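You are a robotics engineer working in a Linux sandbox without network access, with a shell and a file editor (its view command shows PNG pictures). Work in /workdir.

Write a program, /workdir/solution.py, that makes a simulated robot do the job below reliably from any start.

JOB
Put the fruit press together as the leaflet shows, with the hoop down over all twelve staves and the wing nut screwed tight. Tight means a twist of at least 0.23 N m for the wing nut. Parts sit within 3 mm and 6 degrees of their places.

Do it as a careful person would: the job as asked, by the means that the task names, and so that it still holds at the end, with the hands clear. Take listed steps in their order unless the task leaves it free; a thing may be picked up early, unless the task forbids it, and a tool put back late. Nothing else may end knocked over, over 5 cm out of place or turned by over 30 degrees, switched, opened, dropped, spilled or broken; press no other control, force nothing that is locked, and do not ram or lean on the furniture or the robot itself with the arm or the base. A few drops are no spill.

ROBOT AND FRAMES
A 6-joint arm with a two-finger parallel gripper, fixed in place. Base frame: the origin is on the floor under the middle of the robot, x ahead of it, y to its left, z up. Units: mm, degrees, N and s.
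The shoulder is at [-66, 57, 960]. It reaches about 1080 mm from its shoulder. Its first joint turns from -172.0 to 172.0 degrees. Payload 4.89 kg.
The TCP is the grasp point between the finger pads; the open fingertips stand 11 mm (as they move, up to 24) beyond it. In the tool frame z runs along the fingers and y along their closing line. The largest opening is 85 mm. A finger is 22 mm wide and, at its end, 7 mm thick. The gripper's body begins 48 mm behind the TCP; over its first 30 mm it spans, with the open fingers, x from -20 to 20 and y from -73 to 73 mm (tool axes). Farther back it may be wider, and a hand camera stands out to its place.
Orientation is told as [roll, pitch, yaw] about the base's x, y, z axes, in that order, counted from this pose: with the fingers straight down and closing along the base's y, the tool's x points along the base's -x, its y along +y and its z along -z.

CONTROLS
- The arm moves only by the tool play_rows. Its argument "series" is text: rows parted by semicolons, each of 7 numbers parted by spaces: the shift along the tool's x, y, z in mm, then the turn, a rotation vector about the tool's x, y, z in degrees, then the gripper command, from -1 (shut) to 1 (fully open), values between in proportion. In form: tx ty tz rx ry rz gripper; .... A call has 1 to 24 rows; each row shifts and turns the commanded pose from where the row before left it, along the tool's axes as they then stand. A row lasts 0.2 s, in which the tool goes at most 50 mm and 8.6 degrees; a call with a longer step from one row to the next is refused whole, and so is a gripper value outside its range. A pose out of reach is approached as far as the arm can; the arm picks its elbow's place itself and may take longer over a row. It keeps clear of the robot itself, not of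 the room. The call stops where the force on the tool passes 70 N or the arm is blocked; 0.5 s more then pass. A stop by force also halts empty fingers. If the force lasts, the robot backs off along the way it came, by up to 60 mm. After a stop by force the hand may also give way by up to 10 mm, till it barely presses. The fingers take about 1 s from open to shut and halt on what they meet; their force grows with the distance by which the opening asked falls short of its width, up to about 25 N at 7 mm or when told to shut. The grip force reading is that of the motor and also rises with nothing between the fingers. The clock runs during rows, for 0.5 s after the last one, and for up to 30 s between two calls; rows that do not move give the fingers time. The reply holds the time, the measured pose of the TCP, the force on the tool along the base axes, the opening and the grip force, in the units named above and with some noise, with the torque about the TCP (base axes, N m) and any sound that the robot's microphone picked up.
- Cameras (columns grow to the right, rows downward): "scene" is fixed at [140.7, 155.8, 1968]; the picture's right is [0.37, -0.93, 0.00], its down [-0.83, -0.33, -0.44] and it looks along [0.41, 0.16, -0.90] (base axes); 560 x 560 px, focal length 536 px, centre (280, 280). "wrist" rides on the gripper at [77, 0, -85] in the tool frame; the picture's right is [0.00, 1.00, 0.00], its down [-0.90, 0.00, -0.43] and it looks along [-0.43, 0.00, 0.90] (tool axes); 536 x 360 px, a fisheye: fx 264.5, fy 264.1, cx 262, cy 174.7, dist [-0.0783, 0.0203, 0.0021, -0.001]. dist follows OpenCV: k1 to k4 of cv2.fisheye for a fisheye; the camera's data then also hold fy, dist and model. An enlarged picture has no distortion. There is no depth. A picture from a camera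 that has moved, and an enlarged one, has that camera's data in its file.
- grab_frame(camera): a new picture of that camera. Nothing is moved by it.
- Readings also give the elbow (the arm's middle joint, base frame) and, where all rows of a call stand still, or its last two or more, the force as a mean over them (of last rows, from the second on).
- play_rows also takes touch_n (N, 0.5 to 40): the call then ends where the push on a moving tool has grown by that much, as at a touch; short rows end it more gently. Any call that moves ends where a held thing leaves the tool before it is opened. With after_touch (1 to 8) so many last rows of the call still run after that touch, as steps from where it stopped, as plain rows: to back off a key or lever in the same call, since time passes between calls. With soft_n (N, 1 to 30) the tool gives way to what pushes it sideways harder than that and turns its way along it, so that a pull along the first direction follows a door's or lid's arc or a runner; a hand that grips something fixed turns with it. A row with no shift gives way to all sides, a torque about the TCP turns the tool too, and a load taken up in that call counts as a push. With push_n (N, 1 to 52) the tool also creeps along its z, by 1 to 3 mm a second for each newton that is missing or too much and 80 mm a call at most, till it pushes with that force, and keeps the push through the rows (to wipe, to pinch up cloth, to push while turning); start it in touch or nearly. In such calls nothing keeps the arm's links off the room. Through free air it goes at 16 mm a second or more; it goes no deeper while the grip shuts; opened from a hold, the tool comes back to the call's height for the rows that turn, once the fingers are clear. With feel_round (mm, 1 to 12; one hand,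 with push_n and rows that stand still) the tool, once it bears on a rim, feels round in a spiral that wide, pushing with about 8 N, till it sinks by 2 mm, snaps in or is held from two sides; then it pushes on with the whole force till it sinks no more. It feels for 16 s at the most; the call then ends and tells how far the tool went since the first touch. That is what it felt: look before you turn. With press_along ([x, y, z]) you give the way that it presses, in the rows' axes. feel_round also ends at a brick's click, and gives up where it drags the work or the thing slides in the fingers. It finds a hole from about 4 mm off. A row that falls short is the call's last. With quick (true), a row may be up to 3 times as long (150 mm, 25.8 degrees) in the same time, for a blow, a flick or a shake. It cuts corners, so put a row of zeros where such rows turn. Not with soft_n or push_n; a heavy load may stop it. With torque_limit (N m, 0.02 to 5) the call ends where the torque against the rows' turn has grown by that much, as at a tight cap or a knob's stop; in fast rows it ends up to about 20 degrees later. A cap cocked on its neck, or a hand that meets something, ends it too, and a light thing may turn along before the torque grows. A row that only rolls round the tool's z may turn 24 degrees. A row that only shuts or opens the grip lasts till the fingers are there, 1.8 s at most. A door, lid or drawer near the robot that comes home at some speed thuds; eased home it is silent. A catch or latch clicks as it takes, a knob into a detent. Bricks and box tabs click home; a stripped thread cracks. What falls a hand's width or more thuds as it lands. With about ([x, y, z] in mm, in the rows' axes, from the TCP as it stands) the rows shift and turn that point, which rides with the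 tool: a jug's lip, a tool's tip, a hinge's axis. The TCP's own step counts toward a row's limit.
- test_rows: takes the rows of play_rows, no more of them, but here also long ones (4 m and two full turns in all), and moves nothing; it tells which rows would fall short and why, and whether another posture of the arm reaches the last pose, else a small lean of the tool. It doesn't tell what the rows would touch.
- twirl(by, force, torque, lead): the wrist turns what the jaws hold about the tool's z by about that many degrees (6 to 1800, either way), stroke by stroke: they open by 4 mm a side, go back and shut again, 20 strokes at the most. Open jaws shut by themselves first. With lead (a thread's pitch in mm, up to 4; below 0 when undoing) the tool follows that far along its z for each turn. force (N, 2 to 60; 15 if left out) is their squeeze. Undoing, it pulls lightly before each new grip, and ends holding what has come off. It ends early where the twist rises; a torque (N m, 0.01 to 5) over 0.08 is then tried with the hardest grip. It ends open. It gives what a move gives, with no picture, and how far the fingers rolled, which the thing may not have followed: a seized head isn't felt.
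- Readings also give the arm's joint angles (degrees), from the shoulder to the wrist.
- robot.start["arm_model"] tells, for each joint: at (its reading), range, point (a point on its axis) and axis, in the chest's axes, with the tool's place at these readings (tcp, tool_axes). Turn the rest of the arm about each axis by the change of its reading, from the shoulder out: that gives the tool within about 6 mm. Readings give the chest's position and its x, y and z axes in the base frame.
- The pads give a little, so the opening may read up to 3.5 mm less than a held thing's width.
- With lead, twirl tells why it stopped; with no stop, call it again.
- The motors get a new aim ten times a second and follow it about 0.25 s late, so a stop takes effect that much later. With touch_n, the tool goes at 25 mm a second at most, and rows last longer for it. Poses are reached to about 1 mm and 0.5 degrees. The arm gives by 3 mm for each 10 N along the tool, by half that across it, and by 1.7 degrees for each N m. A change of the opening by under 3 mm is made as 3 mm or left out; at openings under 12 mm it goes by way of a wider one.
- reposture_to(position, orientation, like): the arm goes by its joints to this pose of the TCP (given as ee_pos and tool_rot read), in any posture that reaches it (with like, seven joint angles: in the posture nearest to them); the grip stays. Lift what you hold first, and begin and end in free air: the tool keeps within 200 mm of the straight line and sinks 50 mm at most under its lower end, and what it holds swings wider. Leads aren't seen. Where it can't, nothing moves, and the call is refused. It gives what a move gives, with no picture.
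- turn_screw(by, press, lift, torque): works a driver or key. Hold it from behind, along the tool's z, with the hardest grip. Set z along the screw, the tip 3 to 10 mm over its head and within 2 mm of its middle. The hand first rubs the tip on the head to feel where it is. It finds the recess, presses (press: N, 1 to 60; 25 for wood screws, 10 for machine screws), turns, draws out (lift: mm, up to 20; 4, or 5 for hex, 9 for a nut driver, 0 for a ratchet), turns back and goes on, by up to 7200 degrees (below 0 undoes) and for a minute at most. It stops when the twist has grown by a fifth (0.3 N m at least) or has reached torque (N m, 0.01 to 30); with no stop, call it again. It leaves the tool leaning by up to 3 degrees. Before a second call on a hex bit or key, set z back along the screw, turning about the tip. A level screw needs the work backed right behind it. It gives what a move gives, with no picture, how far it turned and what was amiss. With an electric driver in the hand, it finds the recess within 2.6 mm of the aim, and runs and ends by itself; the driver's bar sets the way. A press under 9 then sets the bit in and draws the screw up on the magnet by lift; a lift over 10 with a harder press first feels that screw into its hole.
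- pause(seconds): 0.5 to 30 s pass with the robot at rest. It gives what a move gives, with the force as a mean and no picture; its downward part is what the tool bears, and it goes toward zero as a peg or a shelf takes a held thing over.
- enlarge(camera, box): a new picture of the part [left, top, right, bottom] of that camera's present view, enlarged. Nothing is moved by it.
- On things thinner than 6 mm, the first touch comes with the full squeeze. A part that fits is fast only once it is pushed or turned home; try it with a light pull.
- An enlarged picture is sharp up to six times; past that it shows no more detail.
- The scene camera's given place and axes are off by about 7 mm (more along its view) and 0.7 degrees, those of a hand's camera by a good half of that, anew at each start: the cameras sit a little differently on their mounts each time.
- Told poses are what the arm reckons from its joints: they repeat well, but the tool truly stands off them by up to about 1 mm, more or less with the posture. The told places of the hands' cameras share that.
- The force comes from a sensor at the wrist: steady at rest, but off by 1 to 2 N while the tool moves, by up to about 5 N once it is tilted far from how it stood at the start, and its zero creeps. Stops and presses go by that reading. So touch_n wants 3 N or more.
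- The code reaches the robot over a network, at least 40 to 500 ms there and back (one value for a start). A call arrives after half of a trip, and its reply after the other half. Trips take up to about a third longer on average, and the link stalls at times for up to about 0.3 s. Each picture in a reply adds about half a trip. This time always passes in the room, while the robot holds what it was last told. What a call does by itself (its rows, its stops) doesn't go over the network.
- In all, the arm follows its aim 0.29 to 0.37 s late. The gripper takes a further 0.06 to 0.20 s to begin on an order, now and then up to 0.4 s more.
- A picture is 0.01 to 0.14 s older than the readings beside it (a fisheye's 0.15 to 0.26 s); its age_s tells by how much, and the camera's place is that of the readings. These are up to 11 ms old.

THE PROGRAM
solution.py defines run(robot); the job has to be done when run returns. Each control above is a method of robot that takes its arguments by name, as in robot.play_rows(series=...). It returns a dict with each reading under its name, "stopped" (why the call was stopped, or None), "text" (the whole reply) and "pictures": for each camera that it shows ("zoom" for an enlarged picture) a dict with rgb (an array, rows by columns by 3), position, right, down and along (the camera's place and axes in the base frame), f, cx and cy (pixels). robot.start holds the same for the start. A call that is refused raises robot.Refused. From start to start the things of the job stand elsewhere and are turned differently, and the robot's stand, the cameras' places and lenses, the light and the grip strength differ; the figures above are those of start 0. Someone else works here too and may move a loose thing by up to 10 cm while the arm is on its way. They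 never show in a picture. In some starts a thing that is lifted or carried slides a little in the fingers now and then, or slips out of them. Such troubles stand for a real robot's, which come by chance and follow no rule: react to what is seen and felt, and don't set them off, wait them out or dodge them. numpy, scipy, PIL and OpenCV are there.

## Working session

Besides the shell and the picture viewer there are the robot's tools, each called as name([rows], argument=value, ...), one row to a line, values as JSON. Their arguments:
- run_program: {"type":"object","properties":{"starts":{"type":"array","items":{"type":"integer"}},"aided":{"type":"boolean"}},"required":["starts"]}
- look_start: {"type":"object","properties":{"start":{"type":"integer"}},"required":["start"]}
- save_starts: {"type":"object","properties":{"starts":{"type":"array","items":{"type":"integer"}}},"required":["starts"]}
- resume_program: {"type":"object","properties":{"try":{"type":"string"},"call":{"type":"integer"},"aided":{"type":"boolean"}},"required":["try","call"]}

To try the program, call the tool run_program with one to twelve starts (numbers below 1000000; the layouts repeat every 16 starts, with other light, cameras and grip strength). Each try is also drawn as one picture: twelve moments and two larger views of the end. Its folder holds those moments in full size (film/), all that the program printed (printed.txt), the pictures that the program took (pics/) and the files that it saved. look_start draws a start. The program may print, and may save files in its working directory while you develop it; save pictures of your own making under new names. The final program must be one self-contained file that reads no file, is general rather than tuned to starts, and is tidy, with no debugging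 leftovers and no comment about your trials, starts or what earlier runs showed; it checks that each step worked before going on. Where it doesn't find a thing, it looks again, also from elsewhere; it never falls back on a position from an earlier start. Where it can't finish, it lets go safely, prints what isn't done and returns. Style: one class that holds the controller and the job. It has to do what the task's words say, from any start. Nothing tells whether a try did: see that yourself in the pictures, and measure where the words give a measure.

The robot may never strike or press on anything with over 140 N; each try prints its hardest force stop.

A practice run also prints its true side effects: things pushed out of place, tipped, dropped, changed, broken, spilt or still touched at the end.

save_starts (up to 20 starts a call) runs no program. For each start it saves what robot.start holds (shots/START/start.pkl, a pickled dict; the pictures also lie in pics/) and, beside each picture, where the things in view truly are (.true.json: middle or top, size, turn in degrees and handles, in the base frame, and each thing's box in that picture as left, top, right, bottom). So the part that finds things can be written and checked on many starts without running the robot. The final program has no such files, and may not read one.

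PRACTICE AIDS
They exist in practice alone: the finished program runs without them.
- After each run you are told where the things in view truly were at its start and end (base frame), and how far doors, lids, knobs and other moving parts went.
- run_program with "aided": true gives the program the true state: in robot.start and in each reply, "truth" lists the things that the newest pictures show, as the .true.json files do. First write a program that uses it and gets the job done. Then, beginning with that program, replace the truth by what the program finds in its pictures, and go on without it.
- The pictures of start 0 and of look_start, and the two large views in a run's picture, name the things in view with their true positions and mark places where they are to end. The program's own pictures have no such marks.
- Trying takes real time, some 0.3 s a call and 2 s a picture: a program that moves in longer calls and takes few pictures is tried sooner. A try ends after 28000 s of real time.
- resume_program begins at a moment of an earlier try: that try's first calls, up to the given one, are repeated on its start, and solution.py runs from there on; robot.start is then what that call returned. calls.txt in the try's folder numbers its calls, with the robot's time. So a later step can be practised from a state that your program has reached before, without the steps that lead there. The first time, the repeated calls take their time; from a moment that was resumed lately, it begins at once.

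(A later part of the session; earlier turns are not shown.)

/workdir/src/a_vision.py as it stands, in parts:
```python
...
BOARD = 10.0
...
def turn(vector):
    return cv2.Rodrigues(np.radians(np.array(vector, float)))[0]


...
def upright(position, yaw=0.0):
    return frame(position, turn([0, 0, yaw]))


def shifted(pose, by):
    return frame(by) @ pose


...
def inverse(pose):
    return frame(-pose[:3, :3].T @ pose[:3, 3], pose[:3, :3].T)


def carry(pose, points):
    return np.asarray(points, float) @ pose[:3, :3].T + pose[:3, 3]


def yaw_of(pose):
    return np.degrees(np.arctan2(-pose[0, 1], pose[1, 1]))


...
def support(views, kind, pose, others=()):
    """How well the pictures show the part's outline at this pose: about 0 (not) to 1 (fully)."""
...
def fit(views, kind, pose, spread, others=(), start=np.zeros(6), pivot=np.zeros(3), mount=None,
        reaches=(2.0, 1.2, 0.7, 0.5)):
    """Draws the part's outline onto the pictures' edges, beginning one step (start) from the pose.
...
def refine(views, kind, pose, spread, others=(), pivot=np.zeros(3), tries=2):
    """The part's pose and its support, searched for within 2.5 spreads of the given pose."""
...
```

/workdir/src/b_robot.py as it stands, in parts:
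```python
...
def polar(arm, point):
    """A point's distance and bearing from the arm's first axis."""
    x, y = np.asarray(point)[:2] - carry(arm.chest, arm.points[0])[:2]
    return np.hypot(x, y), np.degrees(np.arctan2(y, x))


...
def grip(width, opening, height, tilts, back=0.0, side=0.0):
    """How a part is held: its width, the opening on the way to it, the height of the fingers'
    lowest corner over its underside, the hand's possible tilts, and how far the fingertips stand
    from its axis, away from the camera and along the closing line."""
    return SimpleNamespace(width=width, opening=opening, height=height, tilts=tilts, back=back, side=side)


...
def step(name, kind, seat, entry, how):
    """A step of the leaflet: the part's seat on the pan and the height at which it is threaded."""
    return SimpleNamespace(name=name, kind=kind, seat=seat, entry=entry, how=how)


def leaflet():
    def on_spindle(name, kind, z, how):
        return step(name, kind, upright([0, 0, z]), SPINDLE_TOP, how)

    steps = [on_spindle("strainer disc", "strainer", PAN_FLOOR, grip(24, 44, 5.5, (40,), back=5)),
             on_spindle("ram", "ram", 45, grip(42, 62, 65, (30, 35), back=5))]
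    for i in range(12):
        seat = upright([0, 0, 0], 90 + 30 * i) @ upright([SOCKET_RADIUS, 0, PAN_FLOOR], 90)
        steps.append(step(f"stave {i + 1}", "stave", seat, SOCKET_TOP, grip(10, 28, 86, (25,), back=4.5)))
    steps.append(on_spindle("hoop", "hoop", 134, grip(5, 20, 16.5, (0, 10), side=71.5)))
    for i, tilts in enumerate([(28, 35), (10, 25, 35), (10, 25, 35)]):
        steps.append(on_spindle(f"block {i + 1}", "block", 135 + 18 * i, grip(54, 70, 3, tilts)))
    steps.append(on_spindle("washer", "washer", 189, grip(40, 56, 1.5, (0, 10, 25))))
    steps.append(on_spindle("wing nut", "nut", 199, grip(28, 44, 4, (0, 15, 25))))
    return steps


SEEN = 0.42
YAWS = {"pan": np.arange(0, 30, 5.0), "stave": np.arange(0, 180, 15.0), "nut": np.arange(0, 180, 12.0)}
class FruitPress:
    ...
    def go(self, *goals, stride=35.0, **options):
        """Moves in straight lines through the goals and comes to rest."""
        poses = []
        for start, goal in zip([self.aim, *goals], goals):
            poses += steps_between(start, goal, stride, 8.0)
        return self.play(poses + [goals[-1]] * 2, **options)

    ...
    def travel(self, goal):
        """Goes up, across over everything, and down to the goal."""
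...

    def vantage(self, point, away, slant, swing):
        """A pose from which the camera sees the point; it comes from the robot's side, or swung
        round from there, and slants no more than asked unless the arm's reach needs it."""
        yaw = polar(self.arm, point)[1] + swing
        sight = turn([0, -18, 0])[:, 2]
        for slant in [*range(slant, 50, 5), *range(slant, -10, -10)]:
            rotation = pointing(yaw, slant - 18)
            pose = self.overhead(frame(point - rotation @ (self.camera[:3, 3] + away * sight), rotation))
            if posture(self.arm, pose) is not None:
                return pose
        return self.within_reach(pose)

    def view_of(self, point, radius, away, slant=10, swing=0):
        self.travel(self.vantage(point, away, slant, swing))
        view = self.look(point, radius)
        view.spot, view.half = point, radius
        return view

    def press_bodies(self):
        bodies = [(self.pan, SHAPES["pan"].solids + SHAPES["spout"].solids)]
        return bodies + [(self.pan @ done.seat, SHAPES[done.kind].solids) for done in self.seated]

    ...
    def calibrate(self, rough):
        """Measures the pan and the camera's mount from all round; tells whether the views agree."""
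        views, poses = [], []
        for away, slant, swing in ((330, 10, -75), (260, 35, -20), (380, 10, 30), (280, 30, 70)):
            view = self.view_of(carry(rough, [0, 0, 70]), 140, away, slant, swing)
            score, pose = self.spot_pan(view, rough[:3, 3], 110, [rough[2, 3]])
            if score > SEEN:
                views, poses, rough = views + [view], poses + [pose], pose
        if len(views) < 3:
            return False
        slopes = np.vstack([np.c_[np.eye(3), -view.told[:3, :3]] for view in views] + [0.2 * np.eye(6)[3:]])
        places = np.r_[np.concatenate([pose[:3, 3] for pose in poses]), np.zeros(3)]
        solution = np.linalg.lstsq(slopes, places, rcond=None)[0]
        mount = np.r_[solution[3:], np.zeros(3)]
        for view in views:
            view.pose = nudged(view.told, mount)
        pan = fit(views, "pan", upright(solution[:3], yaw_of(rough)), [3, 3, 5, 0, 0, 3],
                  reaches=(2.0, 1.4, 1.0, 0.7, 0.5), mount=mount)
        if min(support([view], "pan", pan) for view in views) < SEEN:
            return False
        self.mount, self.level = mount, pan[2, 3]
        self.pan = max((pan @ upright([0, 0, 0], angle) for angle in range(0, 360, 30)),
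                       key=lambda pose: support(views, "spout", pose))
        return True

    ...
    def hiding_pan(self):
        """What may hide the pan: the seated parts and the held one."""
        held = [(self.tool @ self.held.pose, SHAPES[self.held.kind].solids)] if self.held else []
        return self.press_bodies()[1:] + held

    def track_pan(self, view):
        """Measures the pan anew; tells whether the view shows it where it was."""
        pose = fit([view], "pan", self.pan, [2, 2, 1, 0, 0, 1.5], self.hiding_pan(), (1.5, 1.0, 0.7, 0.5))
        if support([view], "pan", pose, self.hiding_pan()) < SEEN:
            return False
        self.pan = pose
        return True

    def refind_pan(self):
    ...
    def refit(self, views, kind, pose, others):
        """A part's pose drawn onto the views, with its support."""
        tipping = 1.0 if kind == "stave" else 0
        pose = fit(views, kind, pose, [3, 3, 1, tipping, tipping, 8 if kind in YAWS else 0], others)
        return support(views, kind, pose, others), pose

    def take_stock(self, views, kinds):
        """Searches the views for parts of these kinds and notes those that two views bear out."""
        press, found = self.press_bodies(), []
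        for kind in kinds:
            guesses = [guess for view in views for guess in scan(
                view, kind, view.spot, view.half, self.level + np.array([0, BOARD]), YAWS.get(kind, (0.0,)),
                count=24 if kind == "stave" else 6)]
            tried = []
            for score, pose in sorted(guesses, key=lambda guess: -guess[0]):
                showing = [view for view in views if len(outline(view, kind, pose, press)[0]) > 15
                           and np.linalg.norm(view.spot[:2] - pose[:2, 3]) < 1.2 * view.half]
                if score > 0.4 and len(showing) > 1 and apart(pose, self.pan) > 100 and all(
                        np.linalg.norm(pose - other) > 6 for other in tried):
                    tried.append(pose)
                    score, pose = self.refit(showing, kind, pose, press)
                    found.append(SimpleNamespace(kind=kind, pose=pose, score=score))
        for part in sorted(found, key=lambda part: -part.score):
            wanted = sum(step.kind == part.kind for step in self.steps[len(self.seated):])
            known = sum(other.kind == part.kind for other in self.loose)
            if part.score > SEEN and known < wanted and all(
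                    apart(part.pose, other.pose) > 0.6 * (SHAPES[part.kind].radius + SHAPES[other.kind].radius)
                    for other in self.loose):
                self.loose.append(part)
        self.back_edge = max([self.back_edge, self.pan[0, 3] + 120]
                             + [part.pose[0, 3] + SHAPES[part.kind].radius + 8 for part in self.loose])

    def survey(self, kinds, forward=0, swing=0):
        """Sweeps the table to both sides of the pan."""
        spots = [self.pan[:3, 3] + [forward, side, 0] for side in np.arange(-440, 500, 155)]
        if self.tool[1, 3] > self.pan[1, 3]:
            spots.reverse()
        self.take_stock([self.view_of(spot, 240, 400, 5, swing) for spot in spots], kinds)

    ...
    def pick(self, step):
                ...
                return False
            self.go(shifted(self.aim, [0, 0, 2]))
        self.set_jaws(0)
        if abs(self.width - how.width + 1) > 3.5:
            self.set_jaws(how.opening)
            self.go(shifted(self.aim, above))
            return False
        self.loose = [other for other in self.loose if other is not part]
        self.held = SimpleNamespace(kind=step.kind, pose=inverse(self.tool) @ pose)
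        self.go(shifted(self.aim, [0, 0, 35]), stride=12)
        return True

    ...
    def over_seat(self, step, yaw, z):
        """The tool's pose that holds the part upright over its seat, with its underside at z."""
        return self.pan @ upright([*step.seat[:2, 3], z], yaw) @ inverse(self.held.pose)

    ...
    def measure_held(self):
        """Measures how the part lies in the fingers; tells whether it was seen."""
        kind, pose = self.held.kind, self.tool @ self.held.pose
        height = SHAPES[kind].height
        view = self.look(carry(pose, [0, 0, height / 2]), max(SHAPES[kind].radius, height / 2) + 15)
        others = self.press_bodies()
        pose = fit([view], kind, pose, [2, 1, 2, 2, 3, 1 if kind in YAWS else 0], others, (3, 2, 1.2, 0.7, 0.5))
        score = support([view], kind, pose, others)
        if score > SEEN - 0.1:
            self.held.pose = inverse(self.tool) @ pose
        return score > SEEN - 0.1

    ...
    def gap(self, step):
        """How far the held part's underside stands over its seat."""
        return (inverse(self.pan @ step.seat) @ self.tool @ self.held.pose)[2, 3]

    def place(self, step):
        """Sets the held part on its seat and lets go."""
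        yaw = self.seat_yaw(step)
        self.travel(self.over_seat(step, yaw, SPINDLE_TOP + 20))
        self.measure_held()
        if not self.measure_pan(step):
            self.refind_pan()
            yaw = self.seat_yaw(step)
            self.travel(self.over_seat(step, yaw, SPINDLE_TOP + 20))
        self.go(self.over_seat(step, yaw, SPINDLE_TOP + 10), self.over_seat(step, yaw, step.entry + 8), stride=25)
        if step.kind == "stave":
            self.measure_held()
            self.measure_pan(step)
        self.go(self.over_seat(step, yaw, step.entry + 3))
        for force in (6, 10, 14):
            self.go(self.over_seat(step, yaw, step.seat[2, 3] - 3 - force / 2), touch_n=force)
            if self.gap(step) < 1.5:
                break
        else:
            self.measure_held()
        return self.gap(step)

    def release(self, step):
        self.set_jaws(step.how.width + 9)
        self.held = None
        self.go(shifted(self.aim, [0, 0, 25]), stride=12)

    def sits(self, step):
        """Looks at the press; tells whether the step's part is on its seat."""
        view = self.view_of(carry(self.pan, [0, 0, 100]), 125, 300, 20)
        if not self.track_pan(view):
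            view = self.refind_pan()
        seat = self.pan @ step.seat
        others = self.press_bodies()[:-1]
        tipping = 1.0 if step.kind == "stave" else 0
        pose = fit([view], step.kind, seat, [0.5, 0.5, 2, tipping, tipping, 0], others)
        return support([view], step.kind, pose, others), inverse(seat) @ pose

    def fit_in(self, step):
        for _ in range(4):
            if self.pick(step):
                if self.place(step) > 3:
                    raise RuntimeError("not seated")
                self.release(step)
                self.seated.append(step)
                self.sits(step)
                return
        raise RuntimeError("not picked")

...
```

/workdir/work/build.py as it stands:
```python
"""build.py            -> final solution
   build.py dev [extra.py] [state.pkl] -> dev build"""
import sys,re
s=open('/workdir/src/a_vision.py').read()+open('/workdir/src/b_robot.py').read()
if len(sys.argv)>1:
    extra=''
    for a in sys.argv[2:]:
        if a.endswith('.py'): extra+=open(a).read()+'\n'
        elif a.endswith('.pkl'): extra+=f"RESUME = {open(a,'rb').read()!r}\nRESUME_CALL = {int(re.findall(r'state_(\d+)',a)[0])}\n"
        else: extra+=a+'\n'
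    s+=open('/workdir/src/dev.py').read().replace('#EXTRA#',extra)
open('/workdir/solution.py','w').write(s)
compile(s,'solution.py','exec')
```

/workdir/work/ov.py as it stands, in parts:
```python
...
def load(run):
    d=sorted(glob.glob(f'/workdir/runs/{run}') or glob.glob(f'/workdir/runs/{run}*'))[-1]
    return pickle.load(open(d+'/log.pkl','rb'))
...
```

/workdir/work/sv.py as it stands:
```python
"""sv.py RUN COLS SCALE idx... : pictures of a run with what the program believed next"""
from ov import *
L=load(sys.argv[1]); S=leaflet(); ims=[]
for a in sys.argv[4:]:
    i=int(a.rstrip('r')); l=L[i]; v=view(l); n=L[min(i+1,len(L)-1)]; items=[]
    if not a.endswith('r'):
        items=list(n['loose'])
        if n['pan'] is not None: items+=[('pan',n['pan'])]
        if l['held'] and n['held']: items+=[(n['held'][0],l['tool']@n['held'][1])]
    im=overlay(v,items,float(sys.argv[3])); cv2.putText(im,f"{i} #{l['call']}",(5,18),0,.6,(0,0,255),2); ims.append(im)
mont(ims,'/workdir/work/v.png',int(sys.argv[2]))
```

View /workdir/runs/010_start0/film.png

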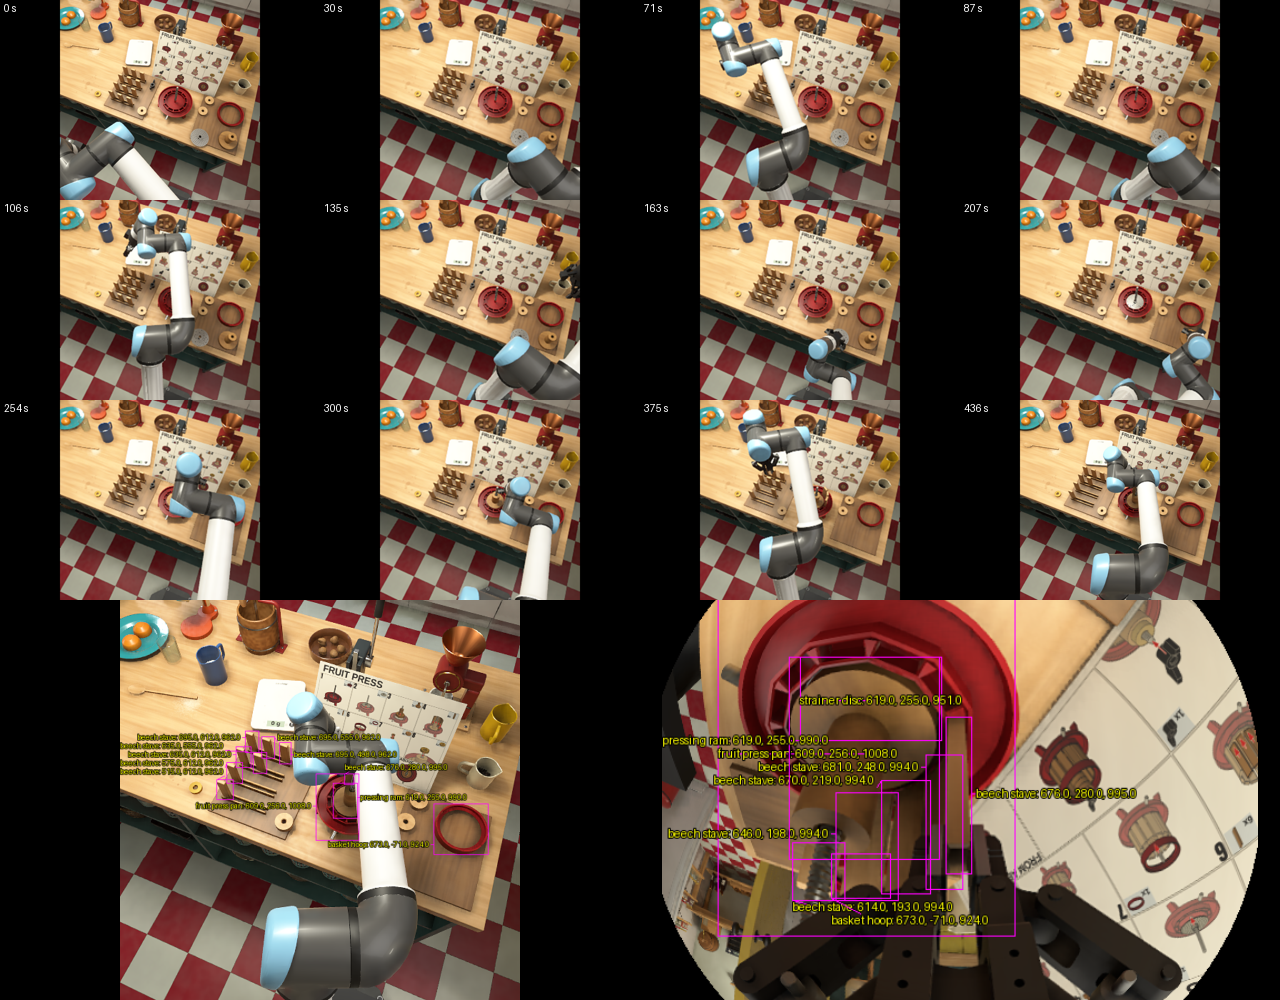

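```bash
cd /workdir && python - <<'EOF'
import pickle,numpy as np
s=pickle.load(open('shots/0/start.pkl','rb'))
print({k:v for k,v in s.items() if k not in('pictures','text')})
EOF
python - <<'EOF'
import re
p='/workdir/src/b_robot.py'
s=open(p).read()

s=s.replace('''    def vantage(self, point, away, slant, swing):
        """A pose from which the camera sees the point; it comes from the robot's side, or swung
        round from there, and slants no more than asked unless the arm's reach needs it."""
        yaw = polar(self.arm, point)[1] + swing
''','''    def vantage(self, point, away, slant, swing, aside):
        """A pose from which the camera sees the point; it comes from the robot's side, or swung
        round from there, and slants no more than asked unless the arm's reach needs it."""
        yaw = polar(self.arm, point)[1] + swing
        point = point + turn([0, 0, yaw]) @ [0, aside, 0]
''')
s=s.replace('''    def view_of(self, point, radius, away, slant=10, swing=0):
        self.travel(self.vantage(point, away, slant, swing))
''','''    def view_of(self, point, radius, away, slant=10, swing=0, aside=0):
        self.travel(self.vantage(point, away, slant, swing, aside))
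''')
s=s.replace('''        for away, slant, swing in ((330, 10, -75), (260, 35, -20), (380, 10, 30), (280, 30, 70)):
            view = self.view_of(carry(rough, [0, 0, 70]), 140, away, slant, swing)
''','''        for stand in ((330, 10, -75), (300, 15, -20, -150), (260, 35, -10), (300, 15, 20, 150), (280, 25, 70)):
            view = self.view_of(carry(rough, [0, 0, 70]), 140, *stand)
''')
s=s.replace('if len(views) < 3:','if len(views) < 4:')
s=s.replace('''        pose = fit([view], "pan", self.pan, [2, 2, 1, 0, 0, 1.5], self.hiding_pan(), (1.5, 1.0, 0.7, 0.5))
        if support([view], "pan", pose, self.hiding_pan()) < SEEN:
            return False
        self.pan = pose
        return True
''','''        expected = upright([*self.pan[:2, 3], self.level], yaw_of(self.pan))
        score, pose = refine([view], "pan", expected, [1.5, 1.5, 0.3, 0, 0, 0.8], self.hiding_pan())
        if score > SEEN:
            self.pan = pose
        return score > SEEN
''')
s=s.replace('''        """A part's pose drawn onto the views, with its support."""
        tipping = 1.0 if kind == "stave" else 0
        pose = fit(views, kind, pose, [3, 3, 1, tipping, tipping, 8 if kind in YAWS else 0], others)
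        return support(views, kind, pose, others), pose
''','''        """The support and pose of a part that stands near this pose, on the table or on a board."""
        spread = [2.5, 2.5, 0.4, 0, 0, 4 if kind in YAWS else 0]
        return max((refine(views, kind, upright([*pose[:2, 3], level], yaw_of(pose)), spread, others, tries=1)
                    for level in (self.level, self.level + BOARD)), key=lambda option: option[0])
''')
s=s.replace('''                    score, pose = self.refit(showing, kind, pose, press)
                    found.append(SimpleNamespace(kind=kind, pose=pose, score=score))
''','''                    pose = fit(showing, kind, pose, [3, 3, 0.5, 0, 0, 8 if kind in YAWS else 0], press)
                    found.append(SimpleNamespace(kind=kind, pose=pose, score=support(showing, kind, pose, press)))
''')
s=s.replace('''        spots = [self.pan[:3, 3] + [forward, side, 0] for side in np.arange(-440, 500, 155)]''','''        spots = [self.pan[:3, 3] + [forward - 20, side, 0] for side in np.arange(-440, 500, 155)]''')
s=s.replace('''        self.held = SimpleNamespace(kind=step.kind, pose=inverse(self.tool) @ pose)
''','''        self.held = SimpleNamespace(kind=step.kind, pose=inverse(self.tool) @ pose,
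                                    taken=inverse(self.tool) @ pose, width=self.width)
''')
s=s.replace('''        others = self.press_bodies()
        pose = fit([view], kind, pose, [2, 1, 2, 2, 3, 1 if kind in YAWS else 0], others, (3, 2, 1.2, 0.7, 0.5))
        score = support([view], kind, pose, others)
        if score > SEEN - 0.1:
''','''        spread = {"stave": [1.2, 0.7, 3, 0.5, 1.0, 0.5], "hoop": [1.5, 1, 2, 2, 2, 0],
                  "nut": [1.5, 0.7, 2, 0.7, 2, 3]}.get(kind, [1.5, 0.7, 2, 0.7, 2, 0])
        pivot = carry(inverse(self.held.taken), [0, 0, 15])
        score, pose = refine([view], kind, self.tool @ self.held.taken, spread, self.press_bodies(), pivot, 3)
        if score > SEEN - 0.1:
''')
old=s[s.index('        self.go(self.over_seat(step, yaw, step.entry + 3))\n'):s.index('    def release(self, step):')]
new='''        for probe in ((0, 0), (2.5, 0), (-2.5, 0), (0, 2), (0, -2), (5, 0), (-5, 0)):
            aside = (self.pan @ upright([0, 0, 0], yaw))[:3, :2] @ probe
            self.go(shifted(self.aim, [0, 0, max(0, step.entry + 4 - step.seat[2, 3] - self.gap(step))]),
                    shifted(self.over_seat(step, yaw, step.entry + 4), aside))
            self.go(shifted(self.over_seat(step, yaw, step.seat[2, 3] - 12), aside), touch_n=6)
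            if self.gap(step) < step.entry - step.seat[2, 3] - 8 or step.kind == "nut":
                break
        if self.gap(step) > 2.5 and step.kind != "nut":
            self.go(shifted(self.aim, [0, 0, -self.gap(step) - 10]), touch_n=12)
        return self.gap(step)

'''
s=s.replace(old,new)
s=s.replace('''        pose = fit([view], step.kind, seat, [0.5, 0.5, 2, tipping, tipping, 0], others)
        return support([view], step.kind, pose, others), inverse(seat) @ pose
''','''        score, pose = refine([view], step.kind, seat, [0.5, 0.5, 3, tipping, tipping, 0], others)
        return score, inverse(seat) @ pose
''')
s=s.replace('''                if self.place(step) > 3:
''','''                if self.place(step) > 10:
''')
s=s.replace('''on_spindle("hoop", "hoop", 134, grip(5, 20, 16.5, (0, 10), side=71.5))''','''step("hoop", "hoop", upright([0, 0, 134]), 147, grip(5, 20, 16.5, (0, 10), side=71.5))''')
open(p,'w').write(s)
EOF
python work/build.py dev && echo ok
```

```text
{'stopped': None, 'time': 0.0, 'ee_pos': [126.9, 472.6, 1201.5], 'tool_rot': [0.0, 0.1, 0.1], 'force': [0.0, 0.0, 0.0], 'moment': [0.0, 0.0, 0.0], 'gripper_width': 85.3, 'gripper_force': 0.2, 'joint angles': [65.6, -3.9, 0.0, 85.2, 81.2, 89.9, 65.5], 'elbow': [42.0, -24.0, 1384.2], 'chest position': [-0.1, -0.0, 959.9], 'chest axes': [[1.0, 0.0, 0.0], [0.0, 1.0, 0.0], [0.0, 0.0, 1.0]], 'arm_model': {'at': [65.62, -3.94, 0.0, 85.17, 81.19, 89.94, 65.5], 'range': [[-170.0, 170.0], [-95.0, 112.0], [0.0, 0.0], [2.0, 164.0], [-66.0, 273.0], [-170.0, 170.0], [-175.0, 175.0]], 'point': [[60.0, 0.0, 0.0], [-65.7, 57.0, 0.0], [-65.7, 57.0, 0.0], [41.6, -23.7, 424.0], [201.5, 329.2, 483.7], [85.8, 381.6, 483.7], [127.0, 472.7, 383.7]], 'axis': [[0.0, 0.0, 1.0], [-0.9108, 0.4128, 0.0], [0.0, 0.0,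 0.0], [-0.9108, 0.4128, 0.0], [0.9108, -0.4128, 0.0], [-0.4128, -0.9108, 0.0007], [-0.0012, -0.0003, -1.0]], 'slides': [False, False, False, False, False, False, False], 'tcp': [126.8, 472.6, 241.6], 'tool_axes': [[-1.0, -0.002, 0.0012], [-0.002, 1.0, -0.0003], [-0.0012, -0.0003, -1.0]]}}
ok
```

run_program(starts=[0])

```text
start 0: the program ran to its end; ended at 449 s after 234 calls; force stops 0; side effects: press stave is still touched; picture: runs/011_start0/film.png
truly, at the start (base frame, mm): fruit press pan middle [609.0, 256.0, 1008.0], turned -96.0 degrees; beech stave middle [515.0, 612.0, 962.0], turned -90.0 degrees; beech stave middle [515.0, 555.0, 962.0], turned -90.0 degrees; beech stave middle [515.0, 498.0, 962.0], turned -90.0 degrees; beech stave middle [575.0, 612.0, 962.0], turned -90.0 degrees; beech stave middle [575.0, 555.0, 962.0], turned -90.0 degrees; beech stave middle [575.0, 498.0, 962.0], turned -90.0 degrees; beech stave middle [635.0, 612.0, 962.0], turned -90.0 degrees; beech stave middle [635.0, 555.0, 962.0], turned -90.0 degrees; beech stave middle [635.0, 498.0, 962.0], turned -90.0 degrees; beech stave middle [695.0, 612.0, 962.0], turned -90.0 degrees; beech stave middle [695.0, 555.0, 962.0], turned -90.0 degrees; beech stave middle [695.0, 498.0, 962.0], turned -90.0 degrees; strainer disc middle [478.0, 55.0, 919.0], turned -85.0 degrees; pressing ram middle [517.0, -93.0, 955.0], turned -90.0 degrees; basket hoop middle [673.0, -71.0, 924.0], turned -90.0 degrees
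truly, at the end (base frame, mm): fruit press pan middle [609.0, 256.0, 1008.0], turned -96.0 degrees; beech stave middle [656.0, 305.0, 994.0], turned 145.0 degrees; beech stave middle [670.0, 218.0, 994.0], turned -126.0 degrees; beech stave middle [614.0, 193.0, 994.0], turned 174.0 degrees; beech stave middle [590.0, 309.0, 1014.0], turned -154.0 degrees; beech stave middle [681.0, 249.0, 994.0], turned -96.0 degrees; beech stave middle [646.0, 198.0, 994.0], turned -154.0 degrees; beech stave middle [635.0, 612.0, 962.0], turned -90.0 degrees; beech stave middle [626.0, 316.0, 994.0], turned 174.0 degrees; beech stave middle [676.0, 280.0, 994.0], turned 114.0 degrees; beech stave middle [695.0, 612.0, 962.0], turned -90.0 degrees; beech stave middle [695.0, 555.0, 962.0], turned -90.0 degrees; beech stave middle [695.0, 498.0, 962.0], turned -90.0 degrees; strainer disc middle [621.0, 254.0, 951.0], turned -31.0 degrees; pressing ram middle [621.0, 254.0, 990.0], turned -62.0 degrees; basket hoop middle [673.0, -71.0, 924.0], turned -90.0 degrees
   #219 track_pan(view77) = True  pan<620.5,255.9,898.6 y174.6 l0.0> s0.33
      #221 play_rows stopped=stopped in row 1: TOUCH {}
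      #221 t430 play{'touch_n': 6} n4 ok=False <590.0,308.9,1073.8 y25.7 l27.4> err[ 0.2 -0.5 31.1][ 0.4  0.  -0.1] F[-1.2 -0.7  1.1] M[0.12 -0.29 -0.02] w10.1
      #223 play_rows stopped=stopped in row 1: TOUCH {}
      #223 t433 play{'touch_n': 6} n4 ok=False <592.3,310.6,1073.9 y25.7 l27.2> err[ 0.3  0.1 31.2][ 0.  -0.2  0.1] F[-1.7 -0.7  0.7] M[0.11 -0.22 0.00] w10.1
      #225 play_rows stopped=stopped in row 1: TOUCH {}
      #225 t436 play{'touch_n': 6} n4 ok=False <587.3,308.6,1072.4 y25.7 l27.2> err[-0.2  0.2 29.7][ 0.  -0.2  0.1] F[-1.6 -1.2 -0.5] M[0.18 -0.23 0.00] w10.1
      #227 play_rows stopped=stopped in row 1: TOUCH {}
      #227 t439 play{'touch_n': 6} n4 ok=False <588.9,311.1,1073.6 y25.7 l27.3> err[-0.  -0.2 30.9][ 0.  -0.1  0.1] F[-1.2 -0.8  0.3] M[0.16 -0.27 0.00] w10.1
      #229 play_rows stopped=stopped in row 1: TOUCH {}
      #229 t442 play{'touch_n': 6} n4 ok=False <589.9,307.7,1073.5 y25.7 l27.2> err[-0.7  0.1 30.8][ 0.  -0.2  0.1] F[-1.4 -0.9 -0.8] M[0.14 -0.22 -0.02] w10.1
      #231 play_rows stopped=stopped in row 1: TOUCH {}
      #231 t444 play{'touch_n': 6} n4 ok=False <594.5,311.6,1073.6 y25.2 l27.8> err[ 0.2  0.1 30.9][-0.2  0.4 -0.3] F[-1.3 -0.9  0.5] M[0.18 -0.23 0.01] w10.1
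      #233 play_rows stopped=stopped in row 1: TOUCH {}
      #233 t447 play{'touch_n': 6} n4 ok=False <586.2,307.6,1073.1 y25.7 l27.3> err[ 1.   0.2 30.4][ 0.  -0.1  0.1] F[-1.  -0.9  0.8] M[0.15 -0.20 0.00] w10.1
      #234 play_rows stopped=stopped in row 1: TOUCH {}
      #234 t448 play{'touch_n': 12} n3 ok=False <585.7,307.5,1072.6 y25.7 l27.2> err[-0.5 -0.1 27.9][ 0.  -0.1 -0. ] F[-1.4 -1.3  0.3] M[0.16 -0.19 0.00] w10.1
    #234 place(stave 8) = 17.91
Traceback (most recent call last):
  File "solution.py", line 1091, in run
    MAIN(d)
    ~~~~^^^
  File "solution.py", line 1077, in <lambda>
    MAIN = lambda d: d.assemble()
                     ~~~~~~~~~~^^
  File "solution.py", line 1056, in method
    try: r = inner(s, *a, **k)
             ~~~~~^^^^^^^^^^^^
  File "solution.py", line 991, in assemble
    self.fit_in(step)
    ~~~~~~~~~~~^^^^^^
  File "solution.py", line 1056, in method
    try: r = inner(s, *a, **k)
             ~~~~~^^^^^^^^^^^^
  File "solution.py", line 977, in fit_in
    raise RuntimeError("not seated")
RuntimeError: not seated

END real 567.9237840175629 sim 448.5 calls 234 pics 78
```

```bash
cd /workdir && cat runs/011_start0/printed.txt | grep -v "stopped=" | cut -c1-200 | head -175
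```

```text
    #2 spot_pan(view0,[499.9 250.  899.9],220) = [0.72,<619.5,258.0,895.9 y24.3 l0.0>]
      #4 spot_pan(view1,[619.5 258.  895.9],110) = [0.80,<622.8,256.5,895.4 y24.3 l0.0>]
      #6 spot_pan(view2,[622.8 256.5 895.4],110) = [0.71,<621.4,257.6,896.2 y24.5 l0.0>]
      #8 spot_pan(view3,[621.4 257.6 896.2],110) = [0.83,<621.7,258.5,896.2 y24.4 l0.0>]
      #10 spot_pan(view4,[621.7 258.5 896.2],110) = [0.83,<619.2,258.0,894.8 y24.3 l0.0>]
      #12 spot_pan(view5,[619.2 258.  894.8],110) = [0.76,<618.0,257.3,895.6 y24.5 l0.0>]
    #12 calibrate(<619.5,258.0,895.9 y24.3 l0.0>) = True  pan<620.3,255.7,898.5 y174.5 l0.0> mount[-1.51, 0.81, -3.27, 0.13, -0.11, -0.18]
  #12 find_pan() = None
  #26 t49 real48 > take_stock([view6,view7,view8,view9,view10,view11,..],{'strainer': None, 'ram': None, 'stave': None, 'hoop': None,)
  #26 take_stock([view6,view7,view8,view9,view10,view11,..],{'strainer': None, 'ram': None, 'stave': None, 'hoop': None,) = None
    loose block<501.0,418.9,908.0 y-0.0 l0.0>s0.77 hoop<673.5,-69.8,908.3 y-0.0 l0.0>s0.75 ram<517.6,-92.1,908.0 y-0.0 l0.0>s0.74 block<715.4,68.2,908.2 y-0.0 l0.0>s0.74 block<634.4,85.2,908.0 y-0.0 l
  #26 t49 real83 > fit_in(strainer disc)
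    #26 t49 real83 > pick(strainer disc)
        #28 review(strainer<478.6,56.2,908.3 y-0.0 l0.0>s0.64) = view13
      #28 find(strainer) = [strainer<478.6,56.2,908.3 y-0.0 l0.0>s0.64,view13]
      #28 grips_on(strainer<478.6,56.2,908.3 y-0.0 l0.0>s0.64,strainer disc) = [[330,40],[45,40],[315,40],[60,40],[300,40],[285,40],..]
      #32 t94 play{'touch_n': 5} n3 ok=True <469.5,60.7,940.3 y-30.0 l40.0> err[-0.  -0.6  0.6][ 0. -0.  0.] F[-0.5 -1.9  0.2] M[0.22 -0.04 0.16] w44.3
    #34 pick(strainer disc) = True
    #34 t98 real122 > place(strainer disc)
      #34 seat_yaw(strainer disc) = 210
      #36 measure_held() = True s0.34 moved<0.9,-0.4,0.0 y0.0 l0.2>[-0.2  0.  -0. ] w23.5
      #37 track_pan(view16) = True  pan<620.9,255.6,898.8 y174.6 l0.0> s0.79
      #40 t114 play{'touch_n': 6} n8 ok=False <611.4,250.6,972.0 y24.6 l40.1> err[ 0.5 -0.1 11.5][-0.1  0.1  0. ] F[-0.7  0.3  0.3] M[-0.02 -0.26 -0.06] w23.5
    #40 place(strainer disc) = -0.52
    #42 release(strainer disc) = None
      #44 track_pan(view17) = True  pan<620.6,255.8,898.6 y174.5 l0.0> s0.79
    #44 sits(strainer disc) = [0.64,<-0.8,0.2,0.0 y0.0 l0.0>]
  #44 fit_in(strainer disc) = None
  #44 t120 real150 > fit_in(ram)
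    #44 t120 real150 > pick(ram)
        #46 review(ram<517.9,-91.8,908.4 y-0.0 l0.0>s0.74) = view18
      #46 find(ram) = [ram<517.9,-91.8,908.4 y-0.0 l0.0>s0.74,view18]
      #46 grips_on(ram<517.9,-91.8,908.4 y-0.0 l0.0>s0.74,ram) = [[345,30],[0,30],[345,35],[0,35],[330,30],[15,30],..]
      #50 t133 play{'touch_n': 5} n4 ok=True <512.5,-91.2,999.5 y-14.7 l29.7> err[ 0.6 -0.9  0.5][ 0.  -0.3  0.3] F[-1.  -0.9 -0.1] M[0.10 -0.14 0.06] w61.9
    #52 pick(ram) = True
    #52 t137 real166 > place(ram)
      #52 seat_yaw(ram) = 195
      #54 measure_held() = True s0.34 moved<1.6,-0.2,-0.8 y-0.0 l0.3>[-0.1 -0.3  0. ] w39.9
      #55 track_pan(view21) = True  pan<620.8,255.7,898.5 y174.6 l0.0> s0.19
      #58 t153 play{'touch_n': 6} n8 ok=False <615.1,253.6,1034.6 y9.9 l30.1> err[ 0.5 -0.5 11.8][-0.1  0.5  0.1] F[-0.9 -0.4  0.2] M[0.08 -0.25 0.00] w39.9
    #58 place(ram) = -0.15
    #60 release(ram) = None
      #62 track_pan(view22) = True  pan<620.3,255.8,898.7 y174.5 l0.0> s0.81
    #62 sits(ram) = [0.79,<-0.6,0.6,0.2 y-0.0 l0.0>]
  #62 fit_in(ram) = None
  #62 t159 real197 > fit_in(stave 1)
    #62 t159 real197 > pick(stave 1)
        #64 review(stave<514.4,499.2,908.5 y90.5 l0.0>s0.59) = view23
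      #64 find(stave) = [stave<514.4,499.2,908.5 y90.5 l0.0>s0.59,view23]
      #64 grips_on(stave<514.4,499.2,908.5 y90.5 l0.0>s0.59,stave 1) = [[90.50,25],[270.50,25]]
      #68 t171 play{'touch_n': 5} n3 ok=True <515.0,493.3,1022.8 y90.5 l25.0> err[ 0.4 -0.1  1.5][ 0.4  0.  -0.4] F[-0.6  0.8  0.4] M[-0.12 -0.08 -0.03] w27.5
    #70 pick(stave 1) = True
    #70 t175 real213 > place(stave 1)
      #70 seat_yaw(stave 1) = 180.00
      #72 measure_held() = True s0.72 moved<0.3,0.5,-7.2 y0.1 l0.6>[ 0.1 -0.6  0.1] w10.1
      #73 track_pan(view26) = True  pan<620.6,255.5,898.6 y174.5 l0.0> s0.26
      #75 measure_held() = True s0.62 moved<-1.6,-0.2,2.8 y-0.0 l0.9>[-0.   0.9 -0. ] w10.1
      #76 track_pan(view28) = True  pan<620.6,255.5,898.5 y174.6 l0.0> s0.26
      #78 t187 play{'touch_n': 6} n4 ok=False <610.6,193.7,1063.3 y-5.8 l24.6> err[ 1.2  0.1 16. ][ 0.2 -0.7 -0.3] F[-0.5 -0.4  0.7] M[0.05 -0.15 0.04] w10.1
      #79 t188 play{'touch_n': 12} n3 ok=False <610.2,193.9,1063.1 y-5.9 l24.8> err[-0.4  0.2 13.7][-0.1  0.2  0. ] F[-0.4 -0.2  1.3] M[0.08 -0.18 0.04] w10.1
    #79 place(stave 1) = 3.73
    #81 release(stave 1) = None
      #83 track_pan(view29) = True  pan<620.4,255.9,898.5 y174.5 l0.0> s0.28
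    #83 sits(stave 1) = [0.71,<-0.1,0.3,1.0 y0.0 l0.6>]
  #83 fit_in(stave 1) = None
  #83 t195 real242 > fit_in(stave 2)
    #83 t195 real242 > pick(stave 2)
        #85 review(stave<574.2,498.8,908.5 y90.3 l0.0>s0.58) = view30
      #85 find(stave) = [stave<574.2,498.8,908.5 y90.3 l0.0>s0.58,view30]
      #85 grips_on(stave<574.2,498.8,908.5 y90.3 l0.0>s0.58,stave 2) = [[90.31,25],[270.31,25]]
      #89 t206 play{'touch_n': 5} n3 ok=True <573.6,492.7,1020.6 y91.3 l24.7> err[-1.  -0.5 -0.5][ 0.3 -0.3  0.3] F[-1.3  0.7 -0.3] M[-0.06 -0.16 -0.06] w27.9
    #91 pick(stave 2) = True
    #91 t210 real259 > place(stave 2)
      #91 seat_yaw(stave 2) = -150.00
      #93 measure_held() = True s0.72 moved<1.4,1.8,-2.9 y-0.3 l0.9>[ 0.2 -0.9 -0.3] w10.1
      #94 track_pan(view33) = True  pan<621.0,255.7,898.7 y174.6 l0.0> s0.22
      #96 measure_held() = True s0.63 moved<-0.9,-0.2,-0.1 y-0.0 l0.4>[-0.   0.4 -0. ] w10.1
      #97 track_pan(view35) = True  pan<620.7,255.6,898.4 y174.6 l0.0> s0.30
      #99 t222 play{'touch_n': 6} n4 ok=False <642.0,196.5,1056.0 y25.6 l24.0> err[ 0.8 -0.1 12.1][-0.2 -0.2  0.5] F[-0.5 -0.1  1.2] M[0.13 -0.26 0.00] w10.1
    #99 place(stave 2) = 0.08
    #101 release(stave 2) = None
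      #103 track_pan(view36) = True  pan<620.6,255.7,898.5 y174.5 l0.0> s0.28
    #103 sits(stave 2) = [0.70,<-0.1,0.1,1.3 y-0.0 l0.7>]
  #103 fit_in(stave 2) = None
  #103 t228 real285 > fit_in(stave 3)
    #103 t228 real285 > pick(stave 3)
        #105 review(stave<514.1,555.7,908.5 y90.5 l0.0>s0.57) = view37
      #105 find(stave) = [stave<514.1,555.7,908.5 y90.5 l0.0>s0.57,view37]
      #105 grips_on(stave<514.1,555.7,908.5 y90.5 l0.0>s0.57,stave 3) = [[90.47,25],[270.47,25]]
      #109 t240 play{'touch_n': 5} n3 ok=True <514.9,549.7,1022.5 y90.7 l24.9> err[ 0.4 -0.4  1.3][-0.2 -0.1 -0.3] F[-0.9  0.1  0.2] M[-0.03 -0.13 -0.04] w27.9
    #111 pick(stave 3) = True
    #111 t243 real300 > place(stave 3)
      #111 seat_yaw(stave 3) = -120.00
      #113 measure_held() = True s0.51 moved<1.3,-0.2,-0.0 y-0.0 l0.9>[ 0.1 -0.9 -0. ] w10.1
      #114 track_pan(view40) = True  pan<620.7,256.0,898.7 y174.6 l0.0> s0.25
      #116 measure_held() = True s0.61 moved<0.0,-0.1,-0.1 y-0.1 l0.1>[-0.   0.1 -0.1] w10.1
      #117 track_pan(view42) = True  pan<620.5,255.9,898.5 y174.6 l0.0> s0.83
      #119 t255 play{'touch_n': 6} n4 ok=False <668.3,214.4,1054.7 y54.8 l24.6> err[ 0.5 -0.7 11.8][ 0.   0.5 -0.1] F[-1.1  0.3  0.4] M[0.02 -0.22 -0.06] w10.1
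    #119 place(stave 3) = -0.19
    #121 release(stave 3) = None
      #123 track_pan(view43) = True  pan<620.2,255.9,898.7 y174.6 l0.0> s0.78
    #123 sits(stave 3) = [0.78,<-0.2,0.0,0.0 y-0.0 l0.8>]
  #123 fit_in(stave 3) = None
  #123 t262 real328 > fit_in(stave 4)
    #123 t262 real328 > pick(stave 4)
        #125 review(stave<574.3,555.9,908.4 y90.6 l0.0>s0.57) = view44
      #125 find(stave) = [stave<574.3,555.9,908.4 y90.6 l0.0>s0.57,view44]
      #125 grips_on(stave<574.3,555.9,908.4 y90.6 l0.0>s0.57,stave 4) = [[90.63,25]]
      #129 t274 play{'touch_n': 5} n3 ok=True <574.6,550.4,1020.7 y91.0 l24.7> err[ 0.1  0.2 -0.5][ 0.3 -0.3 -0.1] F[-0.9  0.4  0.5] M[-0.08 -0.15 -0.06] w27.9
    #131 pick(stave 4) = True
    #131 t277 real345 > place(stave 4)
      #131 seat_yaw(stave 4) = -90.00
      #133 measure_held() = True s0.66 moved<1.1,-0.3,-0.3 y0.0 l0.8>[-0.  -0.8  0. ] w10.1
      #134 track_pan(view47) = True  pan<620.4,256.3,898.6 y174.5 l0.0> s0.20
      #136 measure_held() = True s0.57 moved<-1.8,0.4,-0.4 y-0.1 l1.0>[ 0.   1.  -0.1] w10.1
      #137 track_pan(view49) = True  pan<620.1,256.1,898.5 y174.5 l0.0> s0.81
      #139 t289 play{'touch_n': 6} n4 ok=False <681.6,244.0,1052.8 y84.5 l25.0> err[-0.  -0.6 11.1][-0.1  0.  -0.1] F[-0.7  0.1  1.2] M[0.04 -0.21 -0.07] w10.1
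    #139 place(stave 4) = -0.87
    #141 release(stave 4) = None
      #143 track_pan(view50) = True  pan<620.3,256.0,898.5 y174.6 l0.0> s0.79
    #143 sits(stave 4) = [0.55,<0.1,0.1,0.2 y-0.0 l0.6>]
  #143 fit_in(stave 4) = None
  #143 t296 real374 > fit_in(stave 5)
    #143 t296 real374 > pick(stave 5)
        #145 review(stave<634.4,498.9,908.5 y90.6 l0.0>s0.62) = view51
      #145 find(stave) = [stave<634.4,498.9,908.5 y90.6 l0.0>s0.62,view51]
      #145 grips_on(stave<634.4,498.9,908.5 y90.6 l0.0>s0.62,stave 5) = [[90.56,25],[270.56,25]]
      #149 t308 play{'touch_n': 5} n3 ok=True <634.2,493.0,1020.6 y90.5 l24.8> err[-0.5 -0.2 -0.7][ 0.4 -0.2 -0.3] F[-1.1  0.2  0.1] M[-0.03 -0.16 -0.05] w27.9
    #151 pick(stave 5) = True
    #151 t311 real389 > place(stave 5)
      #151 seat_yaw(stave 5) = 120.00
      #154 measure_held() = True s0.71 moved<0.5,1.5,0.1 y-0.1 l0.6>[ 0.4 -0.5 -0.1] w10.1
      #155 track_pan(view54) = True  pan<620.3,255.0,898.6 y174.6 l0.0> s0.28
      #157 measure_held() = True s0.69 moved<-0.1,0.3,-0.1 y0.1 l0.2>[-0.2  0.   0.1] w10.1
      #158 track_pan(view56) = True  pan<620.3,255.5,898.5 y174.5 l0.0> s0.29
      #160 t326 play{'touch_n': 6} n4 ok=False <674.0,285.3,1052.3 y-65.5 l24.5> err[ 0.4 -0.5 11.6][-0.   0.2  0.1] F[ 0.4 -1.9  1.3] M[0.25 -0.06 0.06] w10.1
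    #160 place(stave 5) = -0.38
    #162 release(stave 5) = None
      #164 track_pan(view57) = True  pan<620.1,255.9,898.5 y174.6 l0.0> s0.80
    #164 sits(stave 5) = [0.68,<-0.1,0.1,0.8 y-0.0 l0.9>]
  #164 fit_in(stave 5) = None
  #164 t334 real418 > fit_in(stave 6)
    #164 t334 real418 > pick(stave 6)
        #166 review(stave<514.1,612.6,908.5 y90.4 l0.0>s0.56) = view58
      #166 find(stave) = [stave<514.1,612.6,908.5 y90.4 l0.0>s0.56,view58]
      #166 grips_on(stave<514.1,612.6,908.5 y90.4 l0.0>s0.56,stave 6) = [[90.40,25]]
      #170 t345 play{'touch_n': 5} n3 ok=True <513.8,606.9,1022.2 y90.6 l25.0> err[-0.5  0.   1. ][ 0.2  0.  -0.2] F[-0.9  0.   0.3] M[-0.02 -0.12 -0.05] w27.9
    #172 pick(stave 6) = True
    #172 t349 real433 > place(stave 6)
      #172 seat_yaw(stave 6) = 150.00
      #175 measure_held() = True s0.58 moved<1.2,0.4,-8.0 y-0.7 l1.1>[-0.3 -1.1 -0.7] w10.1
      #176 track_pan(view61) = True  pan<620.5,255.2,898.6 y174.6 l0.0> s0.23
      #178 measure_held() = True s0.72 moved<-0.2,0.1,0.1 y0.2 l0.1>[ 0.1 -0.1  0.2] w10.1
      #179 track_pan(view63) = True  pan<620.4,255.4,898.5 y174.6 l0.0> s0.25
      #181 t363 play{'touch_n': 6} n4 ok=False <652.2,308.2,1062.6 y-35.1 l23.8> err[-0.3  0.1 12.3][-0.  -0.1 -0.1] F[-0.5 -1.6  0.5] M[0.23 -0.14 0.11] w10.1
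    #181 place(stave 6) = 0.34
    #183 release(stave 6) = None
      #185 track_pan(view64) = True  pan<620.4,255.8,898.7 y174.5 l0.0> s0.78
    #185 sits(stave 6) = [0.67,<0.3,0.1,0.7 y0.0 l0.8>]
  #185 fit_in(stave 6) = None
  #185 t370 real461 > fit_in(stave 7)
    #185 t370 real461 > pick(stave 7)
        #187 review(stave<634.4,555.8,908.5 y90.5 l0.0>s0.60) = view65
      #187 find(stave) = [stave<634.4,555.8,908.5 y90.5 l0.0>s0.60,view65]
      #187 grips_on(stave<634.4,555.8,908.5 y90.5 l0.0>s0.60,stave 7) = [[90.53,25]]
      #191 t382 play{'touch_n': 5} n3 ok=True <634.0,550.0,1021.0 y90.9 l25.0> err[-0.7 -0.2 -0.2][ 0.3  0.  -0.1] F[-0.6 -0.2 -0.2] M[0.04 -0.09 -0.04] w27.9
    #193 pick(stave 7) = True
    #193 t385 real478 > place(stave 7)
      #193 seat_yaw(stave 7) = 180.00
      #195 measure_held() = True s0.69 moved<0.9,1.6,-0.4 y-0.3 l0.6>[ 0.1 -0.6 -0.3] w10.1
      #196 track_pan(view68) = True  pan<620.7,255.8,898.6 y174.6 l0.0> s0.27
      #198 measure_held() = True s0.62 moved<0.1,-0.4,0.3 y0.1 l0.2>[-0.1 -0.2  0.1] w10.1
      #199 track_pan(view70) = True  pan<620.6,255.9,898.8 y174.6 l0.0> s0.34
      #201 t398 play{'touch_n': 6} n4 ok=False <620.8,317.0,1053.2 y-5.5 l24.4> err[-0.1 -0.6 11.5][-0.3  0.1 -0.2] F[-0.3 -1.4  1.6] M[0.24 -0.19 0.09] w10.1
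    #201 place(stave 7) = -0.46
```

```bash
cd /workdir && cat runs/011_start0/printed.txt | grep -v "stopped=" | cut -c1-200 | sed -n 176,200p; python work/sv.py 011_start0 2 1.4 74 75 76 77
```

```text
    #203 release(stave 7) = None
      #205 track_pan(view71) = True  pan<620.4,255.8,898.6 y174.5 l0.0> s0.32
    #205 sits(stave 7) = [0.75,<0.1,0.1,-0.1 y0.0 l0.7>]
  #205 fit_in(stave 7) = None
  #205 t404 real503 > fit_in(stave 8)
    #205 t404 real503 > pick(stave 8)
        #207 review(stave<576.5,615.6,898.6 y91.7 l0.0>s0.61) = view72
      #207 find(stave) = [stave<576.5,615.6,898.6 y91.7 l0.0>s0.61,view72]
      #207 grips_on(stave<576.5,615.6,898.6 y91.7 l0.0>s0.61,stave 8) = [[91.68,25]]
      #211 t416 play{'touch_n': 5} n3 ok=True <573.3,606.4,1022.4 y91.0 l25.2> err[-1.2 -0.7  1.1][0.4 0.2 0.3] F[-1.1 -0.1  0. ] M[0.00 -0.14 -0.06] w27.9
    #213 pick(stave 8) = True
    #213 t420 real517 > place(stave 8)
      #213 seat_yaw(stave 8) = 210.00
      #215 measure_held() = True s0.64 moved<1.5,1.1,0.2 y-0.3 l0.9>[-0.2 -0.9 -0.3] w10.1
      #216 track_pan(view75) = True  pan<621.1,256.0,898.6 y174.5 l0.0> s0.22
      #218 measure_held() = True s0.62 moved<-6.6,-0.4,-0.2 y-0.3 l3.0>[-0.3  3.  -0.3] w10.1
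      #219 track_pan(view77) = True  pan<620.5,255.9,898.6 y174.6 l0.0> s0.33
      #221 t430 play{'touch_n': 6} n4 ok=False <590.0,308.9,1073.8 y25.7 l27.4> err[ 0.2 -0.5 31.1][ 0.4  0.  -0.1] F[-1.2 -0.7  1.1] M[0.12 -0.29 -0.02] w10.1
      #223 t433 play{'touch_n': 6} n4 ok=False <592.3,310.6,1073.9 y25.7 l27.2> err[ 0.3  0.1 31.2][ 0.  -0.2  0.1] F[-1.7 -0.7  0.7] M[0.11 -0.22 0.00] w10.1
      #225 t436 play{'touch_n': 6} n4 ok=False <587.3,308.6,1072.4 y25.7 l27.2> err[-0.2  0.2 29.7][ 0.  -0.2  0.1] F[-1.6 -1.2 -0.5] M[0.18 -0.23 0.00] w10.1
      #227 t439 play{'touch_n': 6} n4 ok=False <588.9,311.1,1073.6 y25.7 l27.3> err[-0.  -0.2 30.9][ 0.  -0.1  0.1] F[-1.2 -0.8  0.3] M[0.16 -0.27 0.00] w10.1
      #229 t442 play{'touch_n': 6} n4 ok=False <589.9,307.7,1073.5 y25.7 l27.2> err[-0.7  0.1 30.8][ 0.  -0.2  0.1] F[-1.4 -0.9 -0.8] M[0.14 -0.22 -0.02] w10.1
      #231 t444 play{'touch_n': 6} n4 ok=False <594.5,311.6,1073.6 y25.2 l27.8> err[ 0.2  0.1 30.9][-0.2  0.4 -0.3] F[-1.3 -0.9  0.5] M[0.18 -0.23 0.01] w10.1
      #233 t447 play{'touch_n': 6} n4 ok=False <586.2,307.6,1073.1 y25.7 l27.3> err[ 1.   0.2 30.4][ 0.  -0.1  0.1] F[-1.  -0.9  0.8] M[0.15 -0.20 0.00] w10.1
      #234 t448 play{'touch_n': 12} n3 ok=False <585.7,307.5,1072.6 y25.7 l27.2> err[-0.5 -0.1 27.9][ 0.  -0.1 -0. ] F[-1.4 -1.3  0.3] M[0.16 -0.19 0.00] w10.1
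```

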